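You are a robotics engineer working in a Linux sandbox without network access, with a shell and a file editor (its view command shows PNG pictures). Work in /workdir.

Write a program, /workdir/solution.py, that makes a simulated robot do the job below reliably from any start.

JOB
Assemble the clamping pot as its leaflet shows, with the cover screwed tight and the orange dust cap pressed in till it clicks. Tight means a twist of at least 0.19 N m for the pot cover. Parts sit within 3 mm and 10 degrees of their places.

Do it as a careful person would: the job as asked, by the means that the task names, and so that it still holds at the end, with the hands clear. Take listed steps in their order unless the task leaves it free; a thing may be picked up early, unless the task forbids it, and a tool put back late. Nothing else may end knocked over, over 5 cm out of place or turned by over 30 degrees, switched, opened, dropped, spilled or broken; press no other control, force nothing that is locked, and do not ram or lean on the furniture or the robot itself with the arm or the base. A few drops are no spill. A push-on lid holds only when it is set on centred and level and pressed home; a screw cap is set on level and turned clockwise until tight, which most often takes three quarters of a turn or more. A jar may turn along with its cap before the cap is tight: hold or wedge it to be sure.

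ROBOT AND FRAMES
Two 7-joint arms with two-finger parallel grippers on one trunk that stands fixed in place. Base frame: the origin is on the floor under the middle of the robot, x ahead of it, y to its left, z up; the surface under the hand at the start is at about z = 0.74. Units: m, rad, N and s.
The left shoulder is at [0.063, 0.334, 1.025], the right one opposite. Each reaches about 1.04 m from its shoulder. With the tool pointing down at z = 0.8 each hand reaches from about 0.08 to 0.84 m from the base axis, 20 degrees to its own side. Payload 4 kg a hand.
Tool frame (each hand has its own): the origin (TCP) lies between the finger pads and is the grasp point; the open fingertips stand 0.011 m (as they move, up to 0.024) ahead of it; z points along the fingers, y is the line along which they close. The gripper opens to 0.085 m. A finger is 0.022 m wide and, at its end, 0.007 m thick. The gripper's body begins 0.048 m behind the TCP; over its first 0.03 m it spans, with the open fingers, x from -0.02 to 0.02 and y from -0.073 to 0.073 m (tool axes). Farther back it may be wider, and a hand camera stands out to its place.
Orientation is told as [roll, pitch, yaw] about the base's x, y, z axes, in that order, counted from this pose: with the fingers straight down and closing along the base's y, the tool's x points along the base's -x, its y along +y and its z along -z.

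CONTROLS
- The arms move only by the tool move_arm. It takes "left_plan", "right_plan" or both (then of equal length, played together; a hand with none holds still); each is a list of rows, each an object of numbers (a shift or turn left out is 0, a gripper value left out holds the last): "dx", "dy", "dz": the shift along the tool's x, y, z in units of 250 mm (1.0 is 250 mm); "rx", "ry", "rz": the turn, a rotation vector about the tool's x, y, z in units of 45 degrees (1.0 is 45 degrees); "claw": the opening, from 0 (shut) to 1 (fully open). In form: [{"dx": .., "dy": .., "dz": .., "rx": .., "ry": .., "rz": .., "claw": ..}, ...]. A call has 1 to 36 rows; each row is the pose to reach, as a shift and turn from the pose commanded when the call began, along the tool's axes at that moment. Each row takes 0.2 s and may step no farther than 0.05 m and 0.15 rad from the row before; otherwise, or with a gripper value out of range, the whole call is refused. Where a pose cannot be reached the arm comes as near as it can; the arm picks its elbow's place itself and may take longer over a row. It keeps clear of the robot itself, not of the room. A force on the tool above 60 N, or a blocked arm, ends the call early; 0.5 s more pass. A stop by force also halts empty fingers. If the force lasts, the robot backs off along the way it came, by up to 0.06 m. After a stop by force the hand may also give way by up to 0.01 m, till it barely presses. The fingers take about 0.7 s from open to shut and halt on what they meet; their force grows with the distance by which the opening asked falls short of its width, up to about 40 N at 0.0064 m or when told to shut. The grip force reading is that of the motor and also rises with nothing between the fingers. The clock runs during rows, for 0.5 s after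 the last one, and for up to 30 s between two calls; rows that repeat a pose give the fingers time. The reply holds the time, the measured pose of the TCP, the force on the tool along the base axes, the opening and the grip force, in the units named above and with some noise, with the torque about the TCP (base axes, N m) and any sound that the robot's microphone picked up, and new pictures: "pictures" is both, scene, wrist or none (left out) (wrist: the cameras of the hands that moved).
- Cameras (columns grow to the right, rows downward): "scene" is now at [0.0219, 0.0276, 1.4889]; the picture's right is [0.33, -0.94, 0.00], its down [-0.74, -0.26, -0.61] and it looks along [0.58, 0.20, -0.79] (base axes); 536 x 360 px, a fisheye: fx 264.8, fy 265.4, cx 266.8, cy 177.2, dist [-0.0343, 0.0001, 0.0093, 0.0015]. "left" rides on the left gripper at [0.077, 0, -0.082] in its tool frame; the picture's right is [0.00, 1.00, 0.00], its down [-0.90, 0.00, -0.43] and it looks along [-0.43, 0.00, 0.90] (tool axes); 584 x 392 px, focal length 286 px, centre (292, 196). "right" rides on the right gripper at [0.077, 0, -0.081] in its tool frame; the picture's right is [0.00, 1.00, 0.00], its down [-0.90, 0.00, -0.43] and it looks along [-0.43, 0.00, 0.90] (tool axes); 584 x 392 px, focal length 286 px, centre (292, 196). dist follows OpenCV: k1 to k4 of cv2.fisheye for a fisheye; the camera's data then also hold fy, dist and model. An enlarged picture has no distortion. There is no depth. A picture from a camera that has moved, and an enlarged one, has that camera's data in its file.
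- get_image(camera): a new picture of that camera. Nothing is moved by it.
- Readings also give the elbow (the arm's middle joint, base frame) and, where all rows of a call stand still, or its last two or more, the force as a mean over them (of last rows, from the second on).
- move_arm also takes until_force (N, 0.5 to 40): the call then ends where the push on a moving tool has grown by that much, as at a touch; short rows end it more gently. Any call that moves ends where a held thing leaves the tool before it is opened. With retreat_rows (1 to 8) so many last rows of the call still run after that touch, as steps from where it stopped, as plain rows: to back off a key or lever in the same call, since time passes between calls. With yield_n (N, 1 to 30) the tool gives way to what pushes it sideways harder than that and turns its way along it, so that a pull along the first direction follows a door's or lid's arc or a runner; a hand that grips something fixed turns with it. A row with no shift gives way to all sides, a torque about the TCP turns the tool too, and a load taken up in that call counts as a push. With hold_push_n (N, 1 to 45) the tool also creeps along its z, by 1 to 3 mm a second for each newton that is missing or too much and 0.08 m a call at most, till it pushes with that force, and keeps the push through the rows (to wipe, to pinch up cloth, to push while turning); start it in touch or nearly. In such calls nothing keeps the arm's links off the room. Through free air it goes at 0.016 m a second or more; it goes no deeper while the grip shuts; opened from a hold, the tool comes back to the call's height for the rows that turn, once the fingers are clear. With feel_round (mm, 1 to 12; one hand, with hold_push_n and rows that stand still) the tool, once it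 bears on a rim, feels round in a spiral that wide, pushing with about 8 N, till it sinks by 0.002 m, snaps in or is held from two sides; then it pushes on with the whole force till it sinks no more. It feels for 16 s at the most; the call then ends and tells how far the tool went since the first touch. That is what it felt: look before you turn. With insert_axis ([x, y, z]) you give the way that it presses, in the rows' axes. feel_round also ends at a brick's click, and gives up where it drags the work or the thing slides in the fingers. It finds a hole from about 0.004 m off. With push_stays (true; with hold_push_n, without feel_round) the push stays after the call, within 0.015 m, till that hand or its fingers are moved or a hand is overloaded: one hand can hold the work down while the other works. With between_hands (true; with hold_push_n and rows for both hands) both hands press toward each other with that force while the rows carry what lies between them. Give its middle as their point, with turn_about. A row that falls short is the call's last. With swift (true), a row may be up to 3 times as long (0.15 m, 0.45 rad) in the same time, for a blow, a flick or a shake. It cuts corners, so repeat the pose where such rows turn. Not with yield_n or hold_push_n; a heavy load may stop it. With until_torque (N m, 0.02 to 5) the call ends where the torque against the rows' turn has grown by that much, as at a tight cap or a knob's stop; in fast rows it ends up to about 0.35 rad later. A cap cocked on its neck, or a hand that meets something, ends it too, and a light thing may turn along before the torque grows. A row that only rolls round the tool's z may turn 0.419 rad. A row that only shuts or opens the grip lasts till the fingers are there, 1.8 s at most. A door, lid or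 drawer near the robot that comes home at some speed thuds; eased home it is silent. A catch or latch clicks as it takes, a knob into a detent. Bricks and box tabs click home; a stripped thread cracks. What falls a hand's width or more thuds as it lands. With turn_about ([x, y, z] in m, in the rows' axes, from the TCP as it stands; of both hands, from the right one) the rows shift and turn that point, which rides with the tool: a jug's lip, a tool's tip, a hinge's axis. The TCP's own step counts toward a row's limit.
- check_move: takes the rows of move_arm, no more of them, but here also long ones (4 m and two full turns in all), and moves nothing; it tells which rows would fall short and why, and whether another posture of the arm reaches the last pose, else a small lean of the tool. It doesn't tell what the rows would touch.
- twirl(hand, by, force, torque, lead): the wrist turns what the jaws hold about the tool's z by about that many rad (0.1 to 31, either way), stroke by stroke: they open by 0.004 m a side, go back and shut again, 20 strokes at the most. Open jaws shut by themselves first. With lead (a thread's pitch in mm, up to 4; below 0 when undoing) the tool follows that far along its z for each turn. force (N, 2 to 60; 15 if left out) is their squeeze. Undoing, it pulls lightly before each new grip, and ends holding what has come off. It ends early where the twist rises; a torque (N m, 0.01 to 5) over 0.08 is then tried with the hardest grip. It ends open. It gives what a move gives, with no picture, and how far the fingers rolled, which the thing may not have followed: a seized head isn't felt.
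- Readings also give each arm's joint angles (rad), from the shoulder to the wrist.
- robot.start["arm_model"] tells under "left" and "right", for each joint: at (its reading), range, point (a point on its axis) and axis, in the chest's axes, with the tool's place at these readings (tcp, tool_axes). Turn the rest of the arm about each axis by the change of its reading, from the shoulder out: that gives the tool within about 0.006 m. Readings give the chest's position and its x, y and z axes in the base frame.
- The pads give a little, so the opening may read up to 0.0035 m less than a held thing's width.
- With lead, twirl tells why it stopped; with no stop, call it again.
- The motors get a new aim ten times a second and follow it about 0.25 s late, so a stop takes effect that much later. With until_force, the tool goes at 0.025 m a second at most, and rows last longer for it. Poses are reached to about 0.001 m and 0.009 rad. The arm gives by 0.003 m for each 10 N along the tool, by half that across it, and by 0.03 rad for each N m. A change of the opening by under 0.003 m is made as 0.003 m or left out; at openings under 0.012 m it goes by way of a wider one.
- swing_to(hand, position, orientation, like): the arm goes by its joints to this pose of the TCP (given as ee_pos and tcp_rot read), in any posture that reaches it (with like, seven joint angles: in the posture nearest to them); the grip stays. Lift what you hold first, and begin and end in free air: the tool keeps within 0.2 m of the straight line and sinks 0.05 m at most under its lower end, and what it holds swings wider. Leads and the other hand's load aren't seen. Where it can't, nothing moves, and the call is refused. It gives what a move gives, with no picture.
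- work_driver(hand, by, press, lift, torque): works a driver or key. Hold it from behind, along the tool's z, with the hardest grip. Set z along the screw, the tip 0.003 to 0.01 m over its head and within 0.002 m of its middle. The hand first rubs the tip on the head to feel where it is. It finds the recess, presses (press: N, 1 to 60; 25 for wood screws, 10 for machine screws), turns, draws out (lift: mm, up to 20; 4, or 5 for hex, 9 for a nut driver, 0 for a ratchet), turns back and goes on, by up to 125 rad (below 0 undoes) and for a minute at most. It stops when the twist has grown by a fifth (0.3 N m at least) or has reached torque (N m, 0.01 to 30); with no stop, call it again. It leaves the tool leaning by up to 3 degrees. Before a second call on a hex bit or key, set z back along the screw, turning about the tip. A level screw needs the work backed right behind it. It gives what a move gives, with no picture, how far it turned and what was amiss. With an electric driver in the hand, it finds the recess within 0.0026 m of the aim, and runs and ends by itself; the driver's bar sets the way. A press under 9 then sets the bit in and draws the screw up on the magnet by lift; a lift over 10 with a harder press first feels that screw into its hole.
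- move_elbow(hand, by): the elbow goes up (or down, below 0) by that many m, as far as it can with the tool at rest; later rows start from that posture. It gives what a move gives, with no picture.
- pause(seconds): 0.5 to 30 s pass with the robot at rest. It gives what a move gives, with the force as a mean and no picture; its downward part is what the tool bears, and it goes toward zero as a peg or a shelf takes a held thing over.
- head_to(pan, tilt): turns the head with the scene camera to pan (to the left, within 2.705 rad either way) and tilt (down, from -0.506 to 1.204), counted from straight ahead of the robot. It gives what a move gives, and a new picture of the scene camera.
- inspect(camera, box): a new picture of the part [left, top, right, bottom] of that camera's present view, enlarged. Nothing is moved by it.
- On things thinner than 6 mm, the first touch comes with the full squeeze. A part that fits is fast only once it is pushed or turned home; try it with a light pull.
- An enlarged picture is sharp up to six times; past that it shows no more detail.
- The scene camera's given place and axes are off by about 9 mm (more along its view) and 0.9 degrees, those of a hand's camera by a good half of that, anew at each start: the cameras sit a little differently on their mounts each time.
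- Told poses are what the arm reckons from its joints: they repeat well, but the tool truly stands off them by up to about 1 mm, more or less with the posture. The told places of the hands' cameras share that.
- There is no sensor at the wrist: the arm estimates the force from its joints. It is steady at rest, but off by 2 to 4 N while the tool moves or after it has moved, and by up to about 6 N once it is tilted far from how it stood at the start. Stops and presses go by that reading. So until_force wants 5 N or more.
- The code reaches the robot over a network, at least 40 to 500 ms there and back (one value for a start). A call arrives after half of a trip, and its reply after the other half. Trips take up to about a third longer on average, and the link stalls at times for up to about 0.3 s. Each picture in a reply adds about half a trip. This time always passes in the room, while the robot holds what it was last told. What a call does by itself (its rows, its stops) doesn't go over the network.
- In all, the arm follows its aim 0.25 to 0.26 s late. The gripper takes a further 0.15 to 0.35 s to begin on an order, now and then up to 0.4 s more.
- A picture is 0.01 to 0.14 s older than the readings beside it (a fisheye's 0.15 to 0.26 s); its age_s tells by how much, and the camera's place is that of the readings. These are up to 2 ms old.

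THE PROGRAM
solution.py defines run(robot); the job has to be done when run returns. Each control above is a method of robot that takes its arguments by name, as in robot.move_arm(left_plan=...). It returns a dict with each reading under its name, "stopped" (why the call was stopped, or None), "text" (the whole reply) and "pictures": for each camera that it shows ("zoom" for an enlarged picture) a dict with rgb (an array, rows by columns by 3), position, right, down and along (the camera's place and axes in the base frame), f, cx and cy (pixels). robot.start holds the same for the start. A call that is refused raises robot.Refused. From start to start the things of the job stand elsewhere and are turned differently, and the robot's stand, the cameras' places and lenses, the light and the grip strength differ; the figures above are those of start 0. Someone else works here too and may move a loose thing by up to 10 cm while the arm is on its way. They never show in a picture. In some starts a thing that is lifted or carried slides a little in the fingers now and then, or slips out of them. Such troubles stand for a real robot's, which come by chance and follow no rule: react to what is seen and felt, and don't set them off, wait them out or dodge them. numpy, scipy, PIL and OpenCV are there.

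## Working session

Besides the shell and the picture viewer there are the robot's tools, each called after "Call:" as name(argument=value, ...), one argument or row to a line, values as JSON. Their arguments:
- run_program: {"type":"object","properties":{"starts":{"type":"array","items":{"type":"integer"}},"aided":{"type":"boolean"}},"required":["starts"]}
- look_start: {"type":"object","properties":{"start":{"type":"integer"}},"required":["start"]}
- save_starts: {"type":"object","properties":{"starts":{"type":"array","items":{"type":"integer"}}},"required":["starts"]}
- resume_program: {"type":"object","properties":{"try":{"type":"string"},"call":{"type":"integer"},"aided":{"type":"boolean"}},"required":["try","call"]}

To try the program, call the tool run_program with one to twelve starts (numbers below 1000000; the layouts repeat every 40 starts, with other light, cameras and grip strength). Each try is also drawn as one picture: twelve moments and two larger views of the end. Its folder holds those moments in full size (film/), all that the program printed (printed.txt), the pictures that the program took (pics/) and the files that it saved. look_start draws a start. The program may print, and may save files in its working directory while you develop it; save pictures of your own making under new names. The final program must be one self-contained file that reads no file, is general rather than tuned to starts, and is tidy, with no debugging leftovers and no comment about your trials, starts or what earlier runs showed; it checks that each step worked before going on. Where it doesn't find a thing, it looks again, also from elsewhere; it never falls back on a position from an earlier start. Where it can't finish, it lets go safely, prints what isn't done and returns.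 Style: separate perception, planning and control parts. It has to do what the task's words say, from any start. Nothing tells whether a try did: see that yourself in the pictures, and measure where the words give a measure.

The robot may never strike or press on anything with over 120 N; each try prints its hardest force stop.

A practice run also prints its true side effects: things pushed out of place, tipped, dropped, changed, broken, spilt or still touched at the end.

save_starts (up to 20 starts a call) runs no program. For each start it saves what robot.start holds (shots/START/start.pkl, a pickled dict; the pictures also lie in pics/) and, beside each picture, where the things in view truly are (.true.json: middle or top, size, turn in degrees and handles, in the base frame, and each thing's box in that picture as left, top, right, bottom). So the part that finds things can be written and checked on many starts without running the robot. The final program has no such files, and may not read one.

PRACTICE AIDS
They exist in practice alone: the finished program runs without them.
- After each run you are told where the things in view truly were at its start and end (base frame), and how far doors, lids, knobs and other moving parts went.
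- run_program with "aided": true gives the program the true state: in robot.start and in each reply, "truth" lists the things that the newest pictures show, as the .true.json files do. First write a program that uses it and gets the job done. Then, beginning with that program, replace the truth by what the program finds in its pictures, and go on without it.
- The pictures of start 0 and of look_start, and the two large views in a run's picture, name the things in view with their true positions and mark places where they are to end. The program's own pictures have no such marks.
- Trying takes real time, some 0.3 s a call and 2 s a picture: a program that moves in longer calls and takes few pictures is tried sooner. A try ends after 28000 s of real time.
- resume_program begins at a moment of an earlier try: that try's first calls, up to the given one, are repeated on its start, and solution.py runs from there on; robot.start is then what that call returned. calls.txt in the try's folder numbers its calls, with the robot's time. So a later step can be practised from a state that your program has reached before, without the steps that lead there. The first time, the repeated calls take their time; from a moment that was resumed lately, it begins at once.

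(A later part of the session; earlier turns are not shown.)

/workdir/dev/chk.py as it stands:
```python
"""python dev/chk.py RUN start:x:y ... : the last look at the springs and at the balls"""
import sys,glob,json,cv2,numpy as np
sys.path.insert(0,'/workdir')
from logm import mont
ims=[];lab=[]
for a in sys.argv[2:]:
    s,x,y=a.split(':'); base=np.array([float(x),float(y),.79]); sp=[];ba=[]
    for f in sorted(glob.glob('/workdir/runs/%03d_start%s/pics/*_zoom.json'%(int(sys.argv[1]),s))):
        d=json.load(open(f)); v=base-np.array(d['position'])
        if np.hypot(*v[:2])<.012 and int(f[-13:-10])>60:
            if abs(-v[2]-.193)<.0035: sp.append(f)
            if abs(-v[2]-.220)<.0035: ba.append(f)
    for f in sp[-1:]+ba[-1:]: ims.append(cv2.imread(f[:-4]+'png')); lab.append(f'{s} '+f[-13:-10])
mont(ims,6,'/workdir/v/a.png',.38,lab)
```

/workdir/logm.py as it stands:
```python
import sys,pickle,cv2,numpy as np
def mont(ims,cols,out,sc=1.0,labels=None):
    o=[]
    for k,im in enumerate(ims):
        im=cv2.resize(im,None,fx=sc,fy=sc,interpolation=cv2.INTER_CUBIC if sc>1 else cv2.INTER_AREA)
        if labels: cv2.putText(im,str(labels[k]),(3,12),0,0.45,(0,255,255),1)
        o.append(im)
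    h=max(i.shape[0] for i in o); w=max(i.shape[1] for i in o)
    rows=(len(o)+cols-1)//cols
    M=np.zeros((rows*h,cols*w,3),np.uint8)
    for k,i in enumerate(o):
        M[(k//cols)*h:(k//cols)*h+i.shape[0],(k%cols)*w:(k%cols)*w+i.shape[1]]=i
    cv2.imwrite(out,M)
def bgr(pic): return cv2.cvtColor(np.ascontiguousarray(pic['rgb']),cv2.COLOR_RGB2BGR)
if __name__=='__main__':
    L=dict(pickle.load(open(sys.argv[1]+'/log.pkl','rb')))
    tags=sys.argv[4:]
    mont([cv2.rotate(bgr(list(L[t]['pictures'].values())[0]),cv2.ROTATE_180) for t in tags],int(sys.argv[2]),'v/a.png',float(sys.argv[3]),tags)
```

View /workdir/v/a.png

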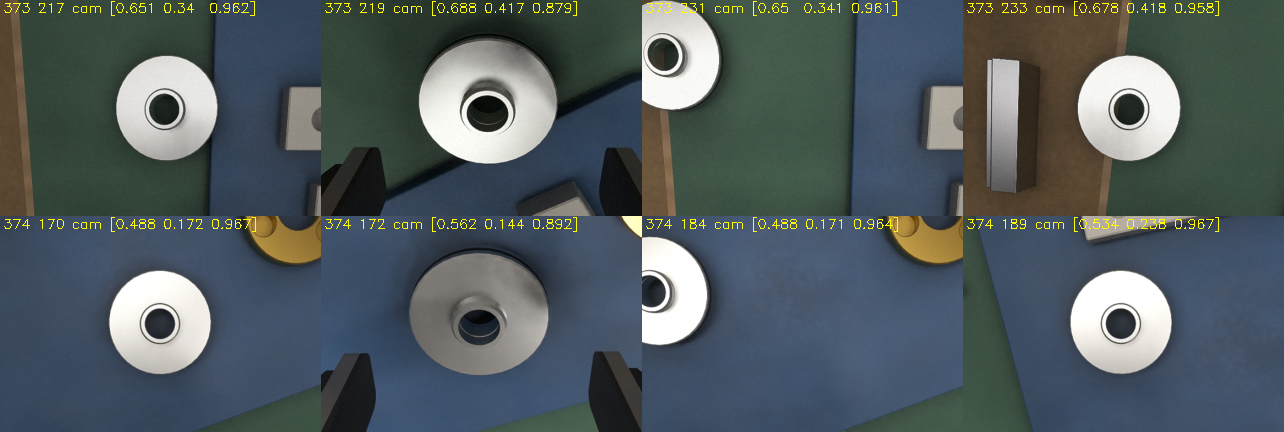

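Call:
run_program(
  starts=[380,381,382,383,384,385,386,387,388,389,390,391],
)

```text
start 380: the program ran to its end; ended at 821 s after 343 calls; force stops 0; side effects: none; picture: runs/086_start380/film.png
truly, at the start (base frame, m): die spring middle [0.588, -0.037, 0.759], turned 168.0 degrees; die spring middle [0.567, 0.038, 0.759], turned -114.0 degrees; die spring middle [0.569, 0.156, 0.759], turned -172.0 degrees; die spring middle [0.736, 0.021, 0.751], turned -33.0 degrees; pot piston middle [0.498, 0.137, 0.756], turned -11.0 degrees; ball cage middle [0.524, -0.025, 0.753], turned 51.0 degrees; steel ball middle [0.621, -0.05, 0.754], turned -145.0 degrees; steel ball middle [0.686, -0.077, 0.754], turned -68.0 degrees; steel ball middle [0.494, -0.103, 0.754], turned -94.0 degrees; pot cover middle [0.644, -0.419, 0.783], turned -70.0 degrees; dust cap middle [0.548, -0.318, 0.761], turned 83.0 degrees; clamping pot base middle [0.6, -0.18, 0.772], turned -90.0 degrees; pot kit board middle [0.57, -0.18, 0.75], turned -90.0 degrees
truly, at the end (base frame, m): die spring middle [0.615, -0.164, 0.772], turned 168.0 degrees; die spring middle [0.585, -0.165, 0.772], turned -155.0 degrees; die spring middle [0.615, -0.195, 0.772], turned -92.0 degrees; die spring middle [0.585, -0.195, 0.772], turned -23.0 degrees; pot piston middle [0.6, -0.179, 0.791], turned -21.0 degrees; ball cage middle [0.6, -0.179, 0.799], turned 30.0 degrees; steel ball middle [0.589, -0.197, 0.804], turned -146.0 degrees; steel ball middle [0.62, -0.179, 0.804], turned -70.0 degrees; steel ball middle [0.59, -0.161, 0.804], turned -94.0 degrees; pot cover middle [0.6, -0.18, 0.795], turned -71.0 degrees; dust cap middle [0.6, -0.18, 0.835], turned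 168.0 degrees
Done: find the base on its board.
Setback: the part slipped out of the fingers
Done: put the four springs into the base.
Done: put the piston on the post.
Done: put the cage on the piston.
Done: put the three balls into the cage.
Done: screw the cover tight.
Setback: the dust cap doesn't look as it did from above
Done: press the dust cap in.

start 381: the program ran to its end; ended at 715 s after 328 calls; force stops 0; side effects: none; picture: runs/086_start381/film.png
truly, at the start (base frame, m): die spring middle [0.501, 0.247, 0.759], turned -97.0 degrees; die spring middle [0.618, 0.332, 0.751], turned -116.0 degrees; die spring middle [0.747, 0.176, 0.759], turned -122.0 degrees; die spring middle [0.716, 0.29, 0.759], turned 72.0 degrees; pot piston middle [0.597, 0.2, 0.756], turned -75.0 degrees; ball cage middle [0.749, 0.079, 0.753], turned -117.0 degrees; steel ball middle [0.753, 0.257, 0.754], turned -132.0 degrees; steel ball middle [0.793, 0.243, 0.746], turned -143.0 degrees; steel ball middle [0.521, 0.044, 0.754], turned -170.0 degrees; pot cover middle [0.639, -0.298, 0.783], turned -90.0 degrees; dust cap middle [0.592, -0.132, 0.759], turned -32.0 degrees; clamping pot base middle [0.65, -0.03, 0.772], turned -90.0 degrees; pot kit board middle [0.62, -0.03, 0.75], turned -90.0 degrees; sliding jaw middle [0.71, 0.478, 0.751], turned 92.0 degrees
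truly, at the end (base frame, m): die spring middle [0.635, -0.015, 0.772], turned -128.0 degrees; die spring middle [0.665, -0.045, 0.772], turned -156.0 degrees; die spring middle [0.665, -0.015, 0.772], turned -69.0 degrees; die spring middle [0.635, -0.045, 0.772], turned 81.0 degrees; pot piston middle [0.65, -0.03, 0.791], turned -74.0 degrees; ball cage middle [0.649, -0.03, 0.799], turned -91.0 degrees; steel ball middle [0.64, -0.013, 0.804], turned -134.0 degrees; steel ball middle [0.639, -0.047, 0.804], turned -162.0 degrees; steel ball middle [0.67, -0.03, 0.804], turned -171.0 degrees; pot cover middle [0.65, -0.03, 0.795], turned -90.0 degrees; dust cap middle [0.65, -0.03, 0.835], turned -33.0 degrees
Done: find the base on its board.
Setback: the spring doesn't look as it did from above
Done: put the four springs into the base.
Done: put the piston on the post.
Done: put the cage on the piston.
Done: put the three balls into the cage.
Done: screw the cover tight.
Done: press the dust cap in.

start 382: the program ran to its end; ended at 699 s after 339 calls; force stops 0; side effects: none; picture: runs/086_start382/film.png
truly, at the start (base frame, m): die spring middle [0.607, 0.006, 0.759], turned -2.0 degrees; die spring middle [0.41, 0.239, 0.759], turned 139.0 degrees; die spring middle [0.679, 0.201, 0.751], turned -166.0 degrees; die spring middle [0.508, 0.044, 0.759], turned -146.0 degrees; pot piston middle [0.439, 0.034, 0.756], turned 60.0 degrees; ball cage middle [0.493, 0.273, 0.751], turned 113.0 degrees; steel ball middle [0.571, 0.108, 0.754], turned 85.0 degrees; steel ball middle [0.584, 0.165, 0.766], turned 14.0 degrees; steel ball middle [0.401, 0.157, 0.754], turned -100.0 degrees; pot cover middle [0.608, -0.323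, 0.783], turned -132.0 degrees; dust cap middle [0.391, -0.284, 0.759], turned 29.0 degrees; clamping pot base middle [0.55, -0.08, 0.772], turned -90.0 degrees; pot kit board middle [0.52, -0.08, 0.75], turned -90.0 degrees; sliding jaw middle [0.61, 0.428, 0.751], turned 92.0 degrees; clamping knob middle [0.697, 0.408, 0.758], turned -90.0 degrees; leaflet middle [0.868, -0.211, 0.873], turned -76.0 degrees
truly, at the end (base frame, m): die spring middle [0.565, -0.065, 0.772], turned 67.0 degrees; die spring middle [0.565, -0.095, 0.772], turned 109.0 degrees; die spring middle [0.535, -0.095, 0.772], turned -117.0 degrees; die spring middle [0.535, -0.065, 0.772], turned -155.0 degrees; pot piston middle [0.55, -0.08, 0.791], turned 59.0 degrees; ball cage middle [0.551, -0.081, 0.799], turned 31.0 degrees; steel ball middle [0.54, -0.063, 0.804], turned 104.0 degrees; steel ball middle [0.571, -0.08, 0.804], turned 15.0 degrees; steel ball middle [0.541, -0.098, 0.804], turned -100.0 degrees; pot cover middle [0.55, -0.08, 0.795], turned -133.0 degrees; dust cap middle [0.55, -0.08, 0.835], turned 29.0 degrees; fixed jaw middle [0.61, 0.492, 0.751], turned 92.0 degrees; sliding jaw middle [0.61, 0.428, 0.751], turned 92.0 degrees
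Done: find the base on its board.
Done: put the four springs into the base.
Done: put the piston on the post.
Done: put the cage on the piston.
Setback: the ball is no longer where it was
Done: put the three balls into the cage.
Done: screw the cover tight.
Done: press the dust cap in.

start 383: the program ran to its end; ended at 706 s after 315 calls; force stops 0; side effects: none; picture: runs/086_start383/film.png
truly, at the start (base frame, m): die spring middle [0.629, -0.039, 0.759], turned 78.0 degrees; die spring middle [0.544, 0.217, 0.751], turned 101.0 degrees; die spring middle [0.669, 0.138, 0.759], turned -163.0 degrees; die spring middle [0.733, 0.112, 0.751], turned -98.0 degrees; pot piston middle [0.461, 0.186, 0.756], turned 73.0 degrees; ball cage middle [0.69, 0.2, 0.753], turned -31.0 degrees; steel ball middle [0.601, 0.165, 0.754], turned 149.0 degrees; steel ball middle [0.476, 0.064, 0.754], turned 23.0 degrees; steel ball middle [0.562, 0.1, 0.754], turned 41.0 degrees; pot cover middle [0.575, -0.383, 0.783], turned 70.0 degrees; dust cap middle [0.696, -0.309, 0.759], turned -56.0 degrees; sliding jaw middle [0.66, 0.378, 0.751], turned 92.0 degrees; fixed jaw middle [0.66, 0.442, 0.751], turned 92.0 degrees; clamping knob middle [0.747, 0.358, 0.758], turned -90.0 degrees; clamping pot base middle [0.6, -0.13, 0.772], turned -90.0 degrees; pot kit board middle [0.57, -0.13, 0.75], turned -90.0 degrees
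truly, at the end (base frame, m): die spring middle [0.615, -0.115, 0.772], turned 88.0 degrees; die spring middle [0.615, -0.145, 0.772], turned 69.0 degrees; die spring middle [0.586, -0.115, 0.772], turned 177.0 degrees; die spring middle [0.584, -0.145, 0.772], turned -47.0 degrees; pot piston middle [0.6, -0.13, 0.791], turned 63.0 degrees; ball cage middle [0.601, -0.131, 0.799], turned 30.0 degrees; steel ball middle [0.59, -0.148, 0.804], turned 129.0 degrees; steel ball middle [0.59, -0.113, 0.804], turned 22.0 degrees; steel ball middle [0.621, -0.13, 0.804], turned 45.0 degrees; pot cover middle [0.6, -0.13, 0.795], turned 79.0 degrees; dust cap middle [0.6, -0.13, 0.834], turned -56.0 degrees; fixed jaw middle [0.66, 0.442, 0.751], turned 92.0 degrees
Done: find the base on its board.
Done: put the four springs into the base.
Done: put the piston on the post.
Done: put the cage on the piston.
Done: put the three balls into the cage.
Done: screw the cover tight.
Done: press the dust cap in.

start 384: the program ran to its end; ended at 668 s after 322 calls; force stops 0; side effects: none; picture: runs/086_start384/film.png
truly, at the start (base frame, m): die spring middle [0.589, 0.293, 0.759], turned 122.0 degrees; die spring middle [0.474, 0.294, 0.759], turned 51.0 degrees; die spring middle [0.645, 0.168, 0.759], turned -149.0 degrees; die spring middle [0.666, 0.11, 0.759], turned -173.0 degrees; pot piston middle [0.414, 0.259, 0.756], turned -22.0 degrees; ball cage middle [0.411, 0.165, 0.753], turned -89.0 degrees; steel ball middle [0.593, 0.187, 0.766], turned 123.0 degrees; steel ball middle [0.614, 0.331, 0.746], turned 96.0 degrees; steel ball middle [0.463, 0.126, 0.754], turned 150.0 degrees; pot cover middle [0.59, -0.199, 0.783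], turned -90.0 degrees; dust cap middle [0.616, -0.299, 0.759], turned -25.0 degrees; clamping pot base middle [0.55, -0.03, 0.772], turned -90.0 degrees; pot kit board middle [0.52, -0.03, 0.75], turned -90.0 degrees; leaflet middle [0.843, -0.157, 0.873], turned -100.0 degrees; sliding jaw middle [0.61, 0.478, 0.751], turned 92.0 degrees; clamping knob middle [0.697, 0.458, 0.758], turned -90.0 degrees
truly, at the end (base frame, m): die spring middle [0.535, -0.045, 0.772], turned 173.0 degrees; die spring middle [0.565, -0.045, 0.772], turned 7.0 degrees; die spring middle [0.535, -0.015, 0.772], turned -171.0 degrees; die spring middle [0.566, -0.014, 0.772], turned -114.0 degrees; pot piston middle [0.55, -0.03, 0.791], turned -22.0 degrees; ball cage middle [0.55, -0.031, 0.799], turned -91.0 degrees; steel ball middle [0.54, -0.048, 0.804], turned 135.0 degrees; steel ball middle [0.571, -0.031, 0.804], turned 16.0 degrees; steel ball middle [0.541, -0.013, 0.804], turned 148.0 degrees; pot cover middle [0.55, -0.03, 0.795], turned -90.0 degrees; dust cap middle [0.55, -0.03, 0.834], turned -15.0 degrees; fixed jaw middle [0.61, 0.542, 0.751], turned 92.0 degrees; sliding jaw middle [0.61, 0.478, 0.751], turned 92.0 degrees
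Done: find the base on its board.
Done: put the four springs into the base.
Done: put the piston on the post.
Done: put the cage on the piston.
Done: put the three balls into the cage.
Done: screw the cover tight.
Done: press the dust cap in.

start 385: the program ran to its end; ended at 747 s after 370 calls; force stops 0; side effects: none; picture: runs/086_start385/film.png
truly, at the start (base frame, m): die spring middle [0.713, 0.296, 0.759], turned -129.0 degrees; die spring middle [0.59, 0.227, 0.759], turned -114.0 degrees; die spring middle [0.533, 0.208, 0.759], turned -165.0 degrees; pot piston middle [0.556, 0.281, 0.756], turned 104.0 degrees; ball cage middle [0.539, 0.077, 0.753], turned -152.0 degrees; steel ball middle [0.679, 0.288, 0.754], turned 76.0 degrees; steel ball middle [0.767, 0.179, 0.754], turned -105.0 degrees; steel ball middle [0.54, 0.154, 0.754], turned 44.0 degrees; pot cover middle [0.692, -0.273, 0.783], turned -159.0 degrees; dust cap middle [0.551, -0.283, 0.759], turned 45.0 degrees; clamping pot base middle [0.65, -0.03, 0.772], turned -90.0 degrees; pot kit board middle [0.62, -0.03, 0.75], turned -90.0 degrees; sliding jaw middle [0.71, 0.478, 0.751], turned 92.0 degrees; fixed jaw middle [0.71, 0.542, 0.751], turned 92.0 degrees; clamping knob middle [0.797, 0.458, 0.758], turned -90.0 degrees; aluminium billet middle [0.801, 0.54, 0.757], turned 2.0 degrees
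truly, at the end (base frame, m): die spring middle [0.635, -0.045, 0.772], turned -91.0 degrees; die spring middle [0.665, -0.015, 0.772], turned -64.0 degrees; die spring middle [0.635, -0.014, 0.772], turned 140.0 degrees; pot piston middle [0.65, -0.03, 0.791], turned 104.0 degrees; ball cage middle [0.65, -0.03, 0.799], turned 152.0 degrees; steel ball middle [0.641, -0.048, 0.804], turned 86.0 degrees; steel ball middle [0.67, -0.029, 0.804], turned 44.0 degrees; pot cover middle [0.65, -0.03, 0.795], turned -159.0 degrees; dust cap middle [0.65, -0.03, 0.834], turned 44.0 degrees
Done: find the base on its board.
Done: put the four springs into the base.
Done: put the piston on the post.
Done: put the cage on the piston.
Done: put the three balls into the cage.
Done: screw the cover tight.
Done: press the dust cap in.

start 386: the program ran to its end; ended at 672 s after 321 calls; force stops 0; side effects: none; picture: runs/086_start386/film.png
truly, at the start (base frame, m): die spring middle [0.664, 0.181, 0.759], turned 81.0 degrees; die spring middle [0.671, 0.367, 0.751], turned -137.0 degrees; die spring middle [0.836, 0.171, 0.751], turned -127.0 degrees; die spring middle [0.837, 0.26, 0.751], turned -172.0 degrees; pot piston middle [0.634, 0.244, 0.756], turned -99.0 degrees; ball cage middle [0.74, 0.367, 0.752], turned 58.0 degrees; steel ball middle [0.561, 0.091, 0.754], turned 119.0 degrees; steel ball middle [0.692, 0.179, 0.766], turned 146.0 degrees; steel ball middle [0.624, 0.326, 0.754], turned 116.0 degrees; pot cover middle [0.73, -0.232, 0.783], turned -35.0 degrees; dust cap middle [0.535, -0.104, 0.759], turned -12.0 degrees; pot kit board middle [0.67, 0.02, 0.75], turned -90.0 degrees; clamping pot base middle [0.7,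 0.02, 0.772], turned -90.0 degrees; sliding jaw middle [0.76, 0.528, 0.751], turned 92.0 degrees
truly, at the end (base frame, m): die spring middle [0.715, 0.036, 0.772], turned 133.0 degrees; die spring middle [0.715, 0.004, 0.772], turned -177.0 degrees; die spring middle [0.685, 0.035, 0.772], turned -157.0 degrees; die spring middle [0.685, 0.005, 0.772], turned -133.0 degrees; pot piston middle [0.7, 0.02, 0.791], turned -110.0 degrees; ball cage middle [0.7, 0.02, 0.799], turned 29.0 degrees; steel ball middle [0.69, 0.038, 0.804], turned 118.0 degrees; steel ball middle [0.72, 0.02, 0.804], turned 136.0 degrees; steel ball middle [0.69, 0.002, 0.804], turned 96.0 degrees; pot cover middle [0.7, 0.02, 0.795], turned -25.0 degrees; dust cap middle [0.7, 0.02, 0.835], turned -2.0 degrees
Done: find the base on its board.
Done: put the four springs into the base.
Done: put the piston on the post.
Done: put the cage on the piston.
Done: put the three balls into the cage.
Done: screw the cover tight.
Done: press the dust cap in.

start 387: the program ran to its end; ended at 706 s after 324 calls; force stops 0; side effects: none; picture: runs/086_start387/film.png
truly, at the start (base frame, m): die spring middle [0.411, 0.082, 0.759], turned -113.0 degrees; die spring middle [0.664, 0.006, 0.759], turned 41.0 degrees; die spring middle [0.511, -0.039, 0.759], turned 79.0 degrees; die spring middle [0.625, 0.231, 0.751], turned -16.0 degrees; pot piston middle [0.652, 0.166, 0.756], turned -32.0 degrees; ball cage middle [0.473, 0.223, 0.751], turned 105.0 degrees; steel ball middle [0.422, 0.122, 0.754], turned -124.0 degrees; steel ball middle [0.608, 0.035, 0.766], turned 101.0 degrees; steel ball middle [0.675, 0.068, 0.746], turned -102.0 degrees; pot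 cover middle [0.393, -0.247, 0.783], turned -118.0 degrees; dust cap middle [0.416, -0.354, 0.759], turned -145.0 degrees; clamping pot base middle [0.55, -0.13, 0.772], turned -90.0 degrees; pot kit board middle [0.52, -0.13, 0.75], turned -90.0 degrees; sliding jaw middle [0.61, 0.378, 0.751], turned 92.0 degrees; clamping knob middle [0.697, 0.358, 0.758], turned -90.0 degrees; fixed jaw middle [0.61, 0.442, 0.751], turned 92.0 degrees
truly, at the end (base frame, m): die spring middle [0.536, -0.145, 0.772], turned -34.0 degrees; die spring middle [0.536, -0.115, 0.772], turned 30.0 degrees; die spring middle [0.566, -0.115, 0.772], turned 159.0 degrees; die spring middle [0.565, -0.146, 0.772], turned -46.0 degrees; pot piston middle [0.551, -0.13, 0.791], turned -33.0 degrees; ball cage middle [0.551, -0.129, 0.799], turned 149.0 degrees; steel ball middle [0.54, -0.147, 0.804], turned -128.0 degrees; steel ball middle [0.571, -0.13, 0.804], turned 101.0 degrees; steel ball middle [0.541, -0.112, 0.804], turned -102.0 degrees; pot cover middle [0.55, -0.13, 0.795], turned -119.0 degrees; dust cap middle [0.551, -0.13, 0.835], turned -145.0 degrees; fixed jaw middle [0.61, 0.442, 0.751], turned 92.0 degrees; sliding jaw middle [0.61, 0.378, 0.751], turned 92.0 degrees
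Done: find the base on its board.
Done: put the four springs into the base.
Done: put the piston on the post.
Done: put the cage on the piston.
Done: put the three balls into the cage.
Done: screw the cover tight.
Done: press the dust cap in.

start 388: the program ran to its end; ended at 698 s after 319 calls; force stops 0; side effects: none; picture: runs/086_start388/film.png
truly, at the start (base frame, m): die spring middle [0.677, 0.139, 0.751], turned -165.0 degrees; die spring middle [0.625, 0.26, 0.759], turned 154.0 degrees; die spring middle [0.49, 0.304, 0.759], turned 168.0 degrees; die spring middle [0.511, 0.25, 0.759], turned -77.0 degrees; pot piston middle [0.562, 0.389, 0.748], turned 151.0 degrees; ball cage middle [0.46, 0.165, 0.753], turned -70.0 degrees; steel ball middle [0.593, 0.33, 0.754], turned 6.0 degrees; steel ball middle [0.522, 0.245, 0.754], turned 1.0 degrees; steel ball middle [0.513, 0.105, 0.754], turned 157.0 degrees; pot cover middle [0.458, -0.19, 0.783], turned -35.0 degrees; dust cap middle [0.359, -0.123, 0.754], turned 38.0 degrees; sliding jaw middle [0.61, 0.528, 0.751], turned 92.0 degrees; pot kit board middle [0.52, 0.02, 0.75], turned -90.0 degrees; clamping knob middle [0.697, 0.508, 0.758], turned -90.0 degrees; clamping pot base middle [0.55, 0.02, 0.772], turned -90.0 degrees; fixed jaw middle [0.61, 0.592, 0.751], turned 92.0 degrees
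truly, at the end (base frame, m): die spring middle [0.565, 0.034, 0.772], turned -126.0 degrees; die spring middle [0.535, 0.005, 0.772], turned -167.0 degrees; die spring middle [0.565, 0.004, 0.772], turned 127.0 degrees; die spring middle [0.536, 0.035, 0.772], turned -96.0 degrees; pot piston middle [0.55, 0.02, 0.791], turned 71.0 degrees; ball cage middle [0.55, 0.019, 0.799], turned -90.0 degrees; steel ball middle [0.571, 0.019, 0.804], turned 36.0 degrees; steel ball middle [0.54, 0.002, 0.804], turned 3.0 degrees; steel ball middle [0.541, 0.037, 0.804], turned 158.0 degrees; pot cover middle [0.55, 0.02, 0.795], turned -35.0 degrees; dust cap middle [0.55, 0.02, 0.834], turned 46.0 degrees; fixed jaw middle [0.61, 0.592, 0.751], turned 92.0 degrees; sliding jaw middle [0.61, 0.528, 0.751], turned 92.0 degrees
Done: find the base on its board.
Done: put the four springs into the base.
Done: put the piston on the post.
Done: put the cage on the piston.
Done: put the three balls into the cage.
Done: screw the cover tight.
Done: press the dust cap in.

start 389: the program ran to its end; ended at 830 s after 372 calls; force stops 0; side effects: none; picture: runs/086_start389/film.png
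truly, at the start (base frame, m): die spring middle [0.434, 0.2, 0.759], turned 36.0 degrees; die spring middle [0.42, 0.238, 0.759], turned -41.0 degrees; die spring middle [0.594, 0.322, 0.746], turned 179.0 degrees; die spring middle [0.552, 0.293, 0.759], turned -150.0 degrees; pot piston middle [0.656, 0.321, 0.754], turned 108.0 degrees; ball cage middle [0.477, 0.135, 0.753], turned 96.0 degrees; steel ball middle [0.634, 0.104, 0.754], turned 76.0 degrees; steel ball middle [0.493, 0.27, 0.754], turned 102.0 degrees; steel ball middle [0.408, 0.107, 0.754], turned 159.0 degrees; pot cover middle [0.567, -0.147, 0.783], turned -109.0 degrees; dust cap middle [0.476, -0.212, 0.761], turned -79.0 degrees; sliding jaw middle [0.61, 0.478, 0.751], turned 92.0 degrees; clamping knob middle [0.697, 0.458, 0.758], turned -90.0 degrees; fixed jaw middle [0.61, 0.542, 0.751], turned 92.0 degrees; aluminium billet middle [0.701, 0.54, 0.757], turned 2.0 degrees; clamping pot base middle [0.55, -0.03, 0.772], turned -90.0 degrees
truly, at the end (base frame, m): die spring middle [0.566, -0.015, 0.772], turned 93.0 degrees; die spring middle [0.535, -0.015, 0.772], turned -71.0 degrees; die spring middle [0.565, -0.045, 0.772], turned -98.0 degrees; die spring middle [0.535, -0.045, 0.772], turned -100.0 degrees; pot piston middle [0.55, -0.03, 0.791], turned 27.0 degrees; ball cage middle [0.55, -0.03, 0.799], turned 30.0 degrees; steel ball middle [0.57, -0.03, 0.804], turned 68.0 degrees; steel ball middle [0.539, -0.048, 0.804], turned 117.0 degrees; steel ball middle [0.54, -0.013, 0.804], turned 160.0 degrees; pot cover middle [0.55, -0.03, 0.795], turned -107.0 degrees; dust cap middle [0.55, -0.03, 0.834], turned -69.0 degrees; fixed jaw middle [0.61, 0.542, 0.751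], turned 92.0 degrees; sliding jaw middle [0.61, 0.478, 0.751], turned 92.0 degrees
Done: find the base on its board.
Done: put the four springs into the base.
Done: put the piston on the post.
Done: put the cage on the piston.
Done: put the three balls into the cage.
Done: screw the cover tight.
Done: press the dust cap in.

start 390: the program ran to its end; ended at 680 s after 315 calls; force stops 0; side effects: none; picture: runs/086_start390/film.png
truly, at the start (base frame, m): die spring middle [0.665, 0.079, 0.759], turned -29.0 degrees; die spring middle [0.423, 0.162, 0.759], turned -127.0 degrees; die spring middle [0.446, 0.254, 0.759], turned 44.0 degrees; die spring middle [0.503, 0.283, 0.751], turned -92.0 degrees; pot piston middle [0.503, 0.206, 0.756], turned 0.0 degrees; ball cage middle [0.652, 0.191, 0.753], turned 5.0 degrees; steel ball middle [0.656, 0.136, 0.754], turned -156.0 degrees; steel ball middle [0.453, 0.144, 0.754], turned 79.0 degrees; steel ball middle [0.597, 0.127, 0.766], turned -170.0 degrees; pot cover middle [0.512, -0.309, 0.783], turned 78.0 degrees; dust cap middle [0.583, -0.225, 0.759], turned 71.0 degrees; sliding jaw middle [0.61, 0.428, 0.751], turned 92.0 degrees; clamping knob middle [0.697, 0.408, 0.758], turned -90.0 degrees; fixed jaw middle [0.61, 0.492, 0.751], turned 92.0 degrees; aluminium billet middle [0.701, 0.49, 0.757], turned 2.0 degrees; clamping pot base middle [0.55, -0.08, 0.772], turned -90.0 degrees
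truly, at the end (base frame, m): die spring middle [0.566, -0.066, 0.772], turned 30.0 degrees; die spring middle [0.565, -0.096, 0.772], turned -132.0 degrees; pot piston middle [0.551, -0.08, 0.791], turned -1.0 degrees; ball cage middle [0.551, -0.081, 0.799], turned 30.0 degrees; steel ball middle [0.54, -0.097, 0.804], turned -142.0 degrees; steel ball middle [0.571, -0.081, 0.804], turned -174.0 degrees; pot cover middle [0.55, -0.08, 0.795], turned 77.0 degrees; dust cap middle [0.55, -0.08, 0.834], turned 70.0 degrees; fixed jaw middle [0.61, 0.492, 0.751], turned 92.0 degrees; sliding jaw middle [0.61, 0.428, 0.751], turned 92.0 degrees
Done: find the base on its board.
Done: put the four springs into the base.
Done: put the piston on the post.
Done: put the cage on the piston.
Done: put the three balls into the cage.
Done: screw the cover tight.
Done: press the dust cap in.

start 391: the program ran to its end; ended at 749 s after 332 calls; force stops 0; side effects: none; picture: runs/086_start391/film.png
truly, at the start (base frame, m): die spring middle [0.587, 0.061, 0.759], turned 28.0 degrees; die spring middle [0.835, 0.189, 0.751], turned 32.0 degrees; die spring middle [0.584, 0.165, 0.759], turned 17.0 degrees; die spring middle [0.719, 0.227, 0.759], turned -83.0 degrees; pot piston middle [0.76, 0.285, 0.753], turned 122.0 degrees; ball cage middle [0.662, 0.029, 0.753], turned 128.0 degrees; steel ball middle [0.635, 0.09, 0.754], turned 174.0 degrees; steel ball middle [0.831, 0.102, 0.746], turned -122.0 degrees; steel ball middle [0.757, 0.145, 0.766], turned -37.0 degrees; pot cover middle [0.756, -0.2, 0.783], turned 114.0 degrees; dust cap middle [0.533, -0.286, 0.759], turned 33.0 degrees; pot kit board middle [0.67, -0.08, 0.75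], turned -90.0 degrees; clamping pot base middle [0.7, -0.08, 0.772], turned -90.0 degrees
truly, at the end (base frame, m): die spring middle [0.716, -0.065, 0.772], turned 26.0 degrees; die spring middle [0.685, -0.095, 0.772], turned 61.0 degrees; die spring middle [0.686, -0.065, 0.772], turned -63.0 degrees; die spring middle [0.715, -0.095, 0.772], turned -114.0 degrees; pot piston middle [0.7, -0.08, 0.791], turned 52.0 degrees; ball cage middle [0.7, -0.08, 0.799], turned 149.0 degrees; steel ball middle [0.69, -0.062, 0.804], turned 174.0 degrees; steel ball middle [0.69, -0.097, 0.804], turned -152.0 degrees; steel ball middle [0.72, -0.08, 0.804], turned -48.0 degrees; pot cover middle [0.7, -0.08, 0.795], turned 114.0 degrees; dust cap middle [0.7, -0.08, 0.834], turned 33.0 degrees
Done: find the base on its board.
Done: put the four springs into the base.
Done: put the piston on the post.
Done: put the cage on the piston.
Done: put the three balls into the cage.
Done: screw the cover tight.
Done: press the dust cap in.
```

```bash
cd /workdir && python dev/chk.py 086 385:0.65:-0.03 390:0.55:-0.08
```

```text
(no output)
```

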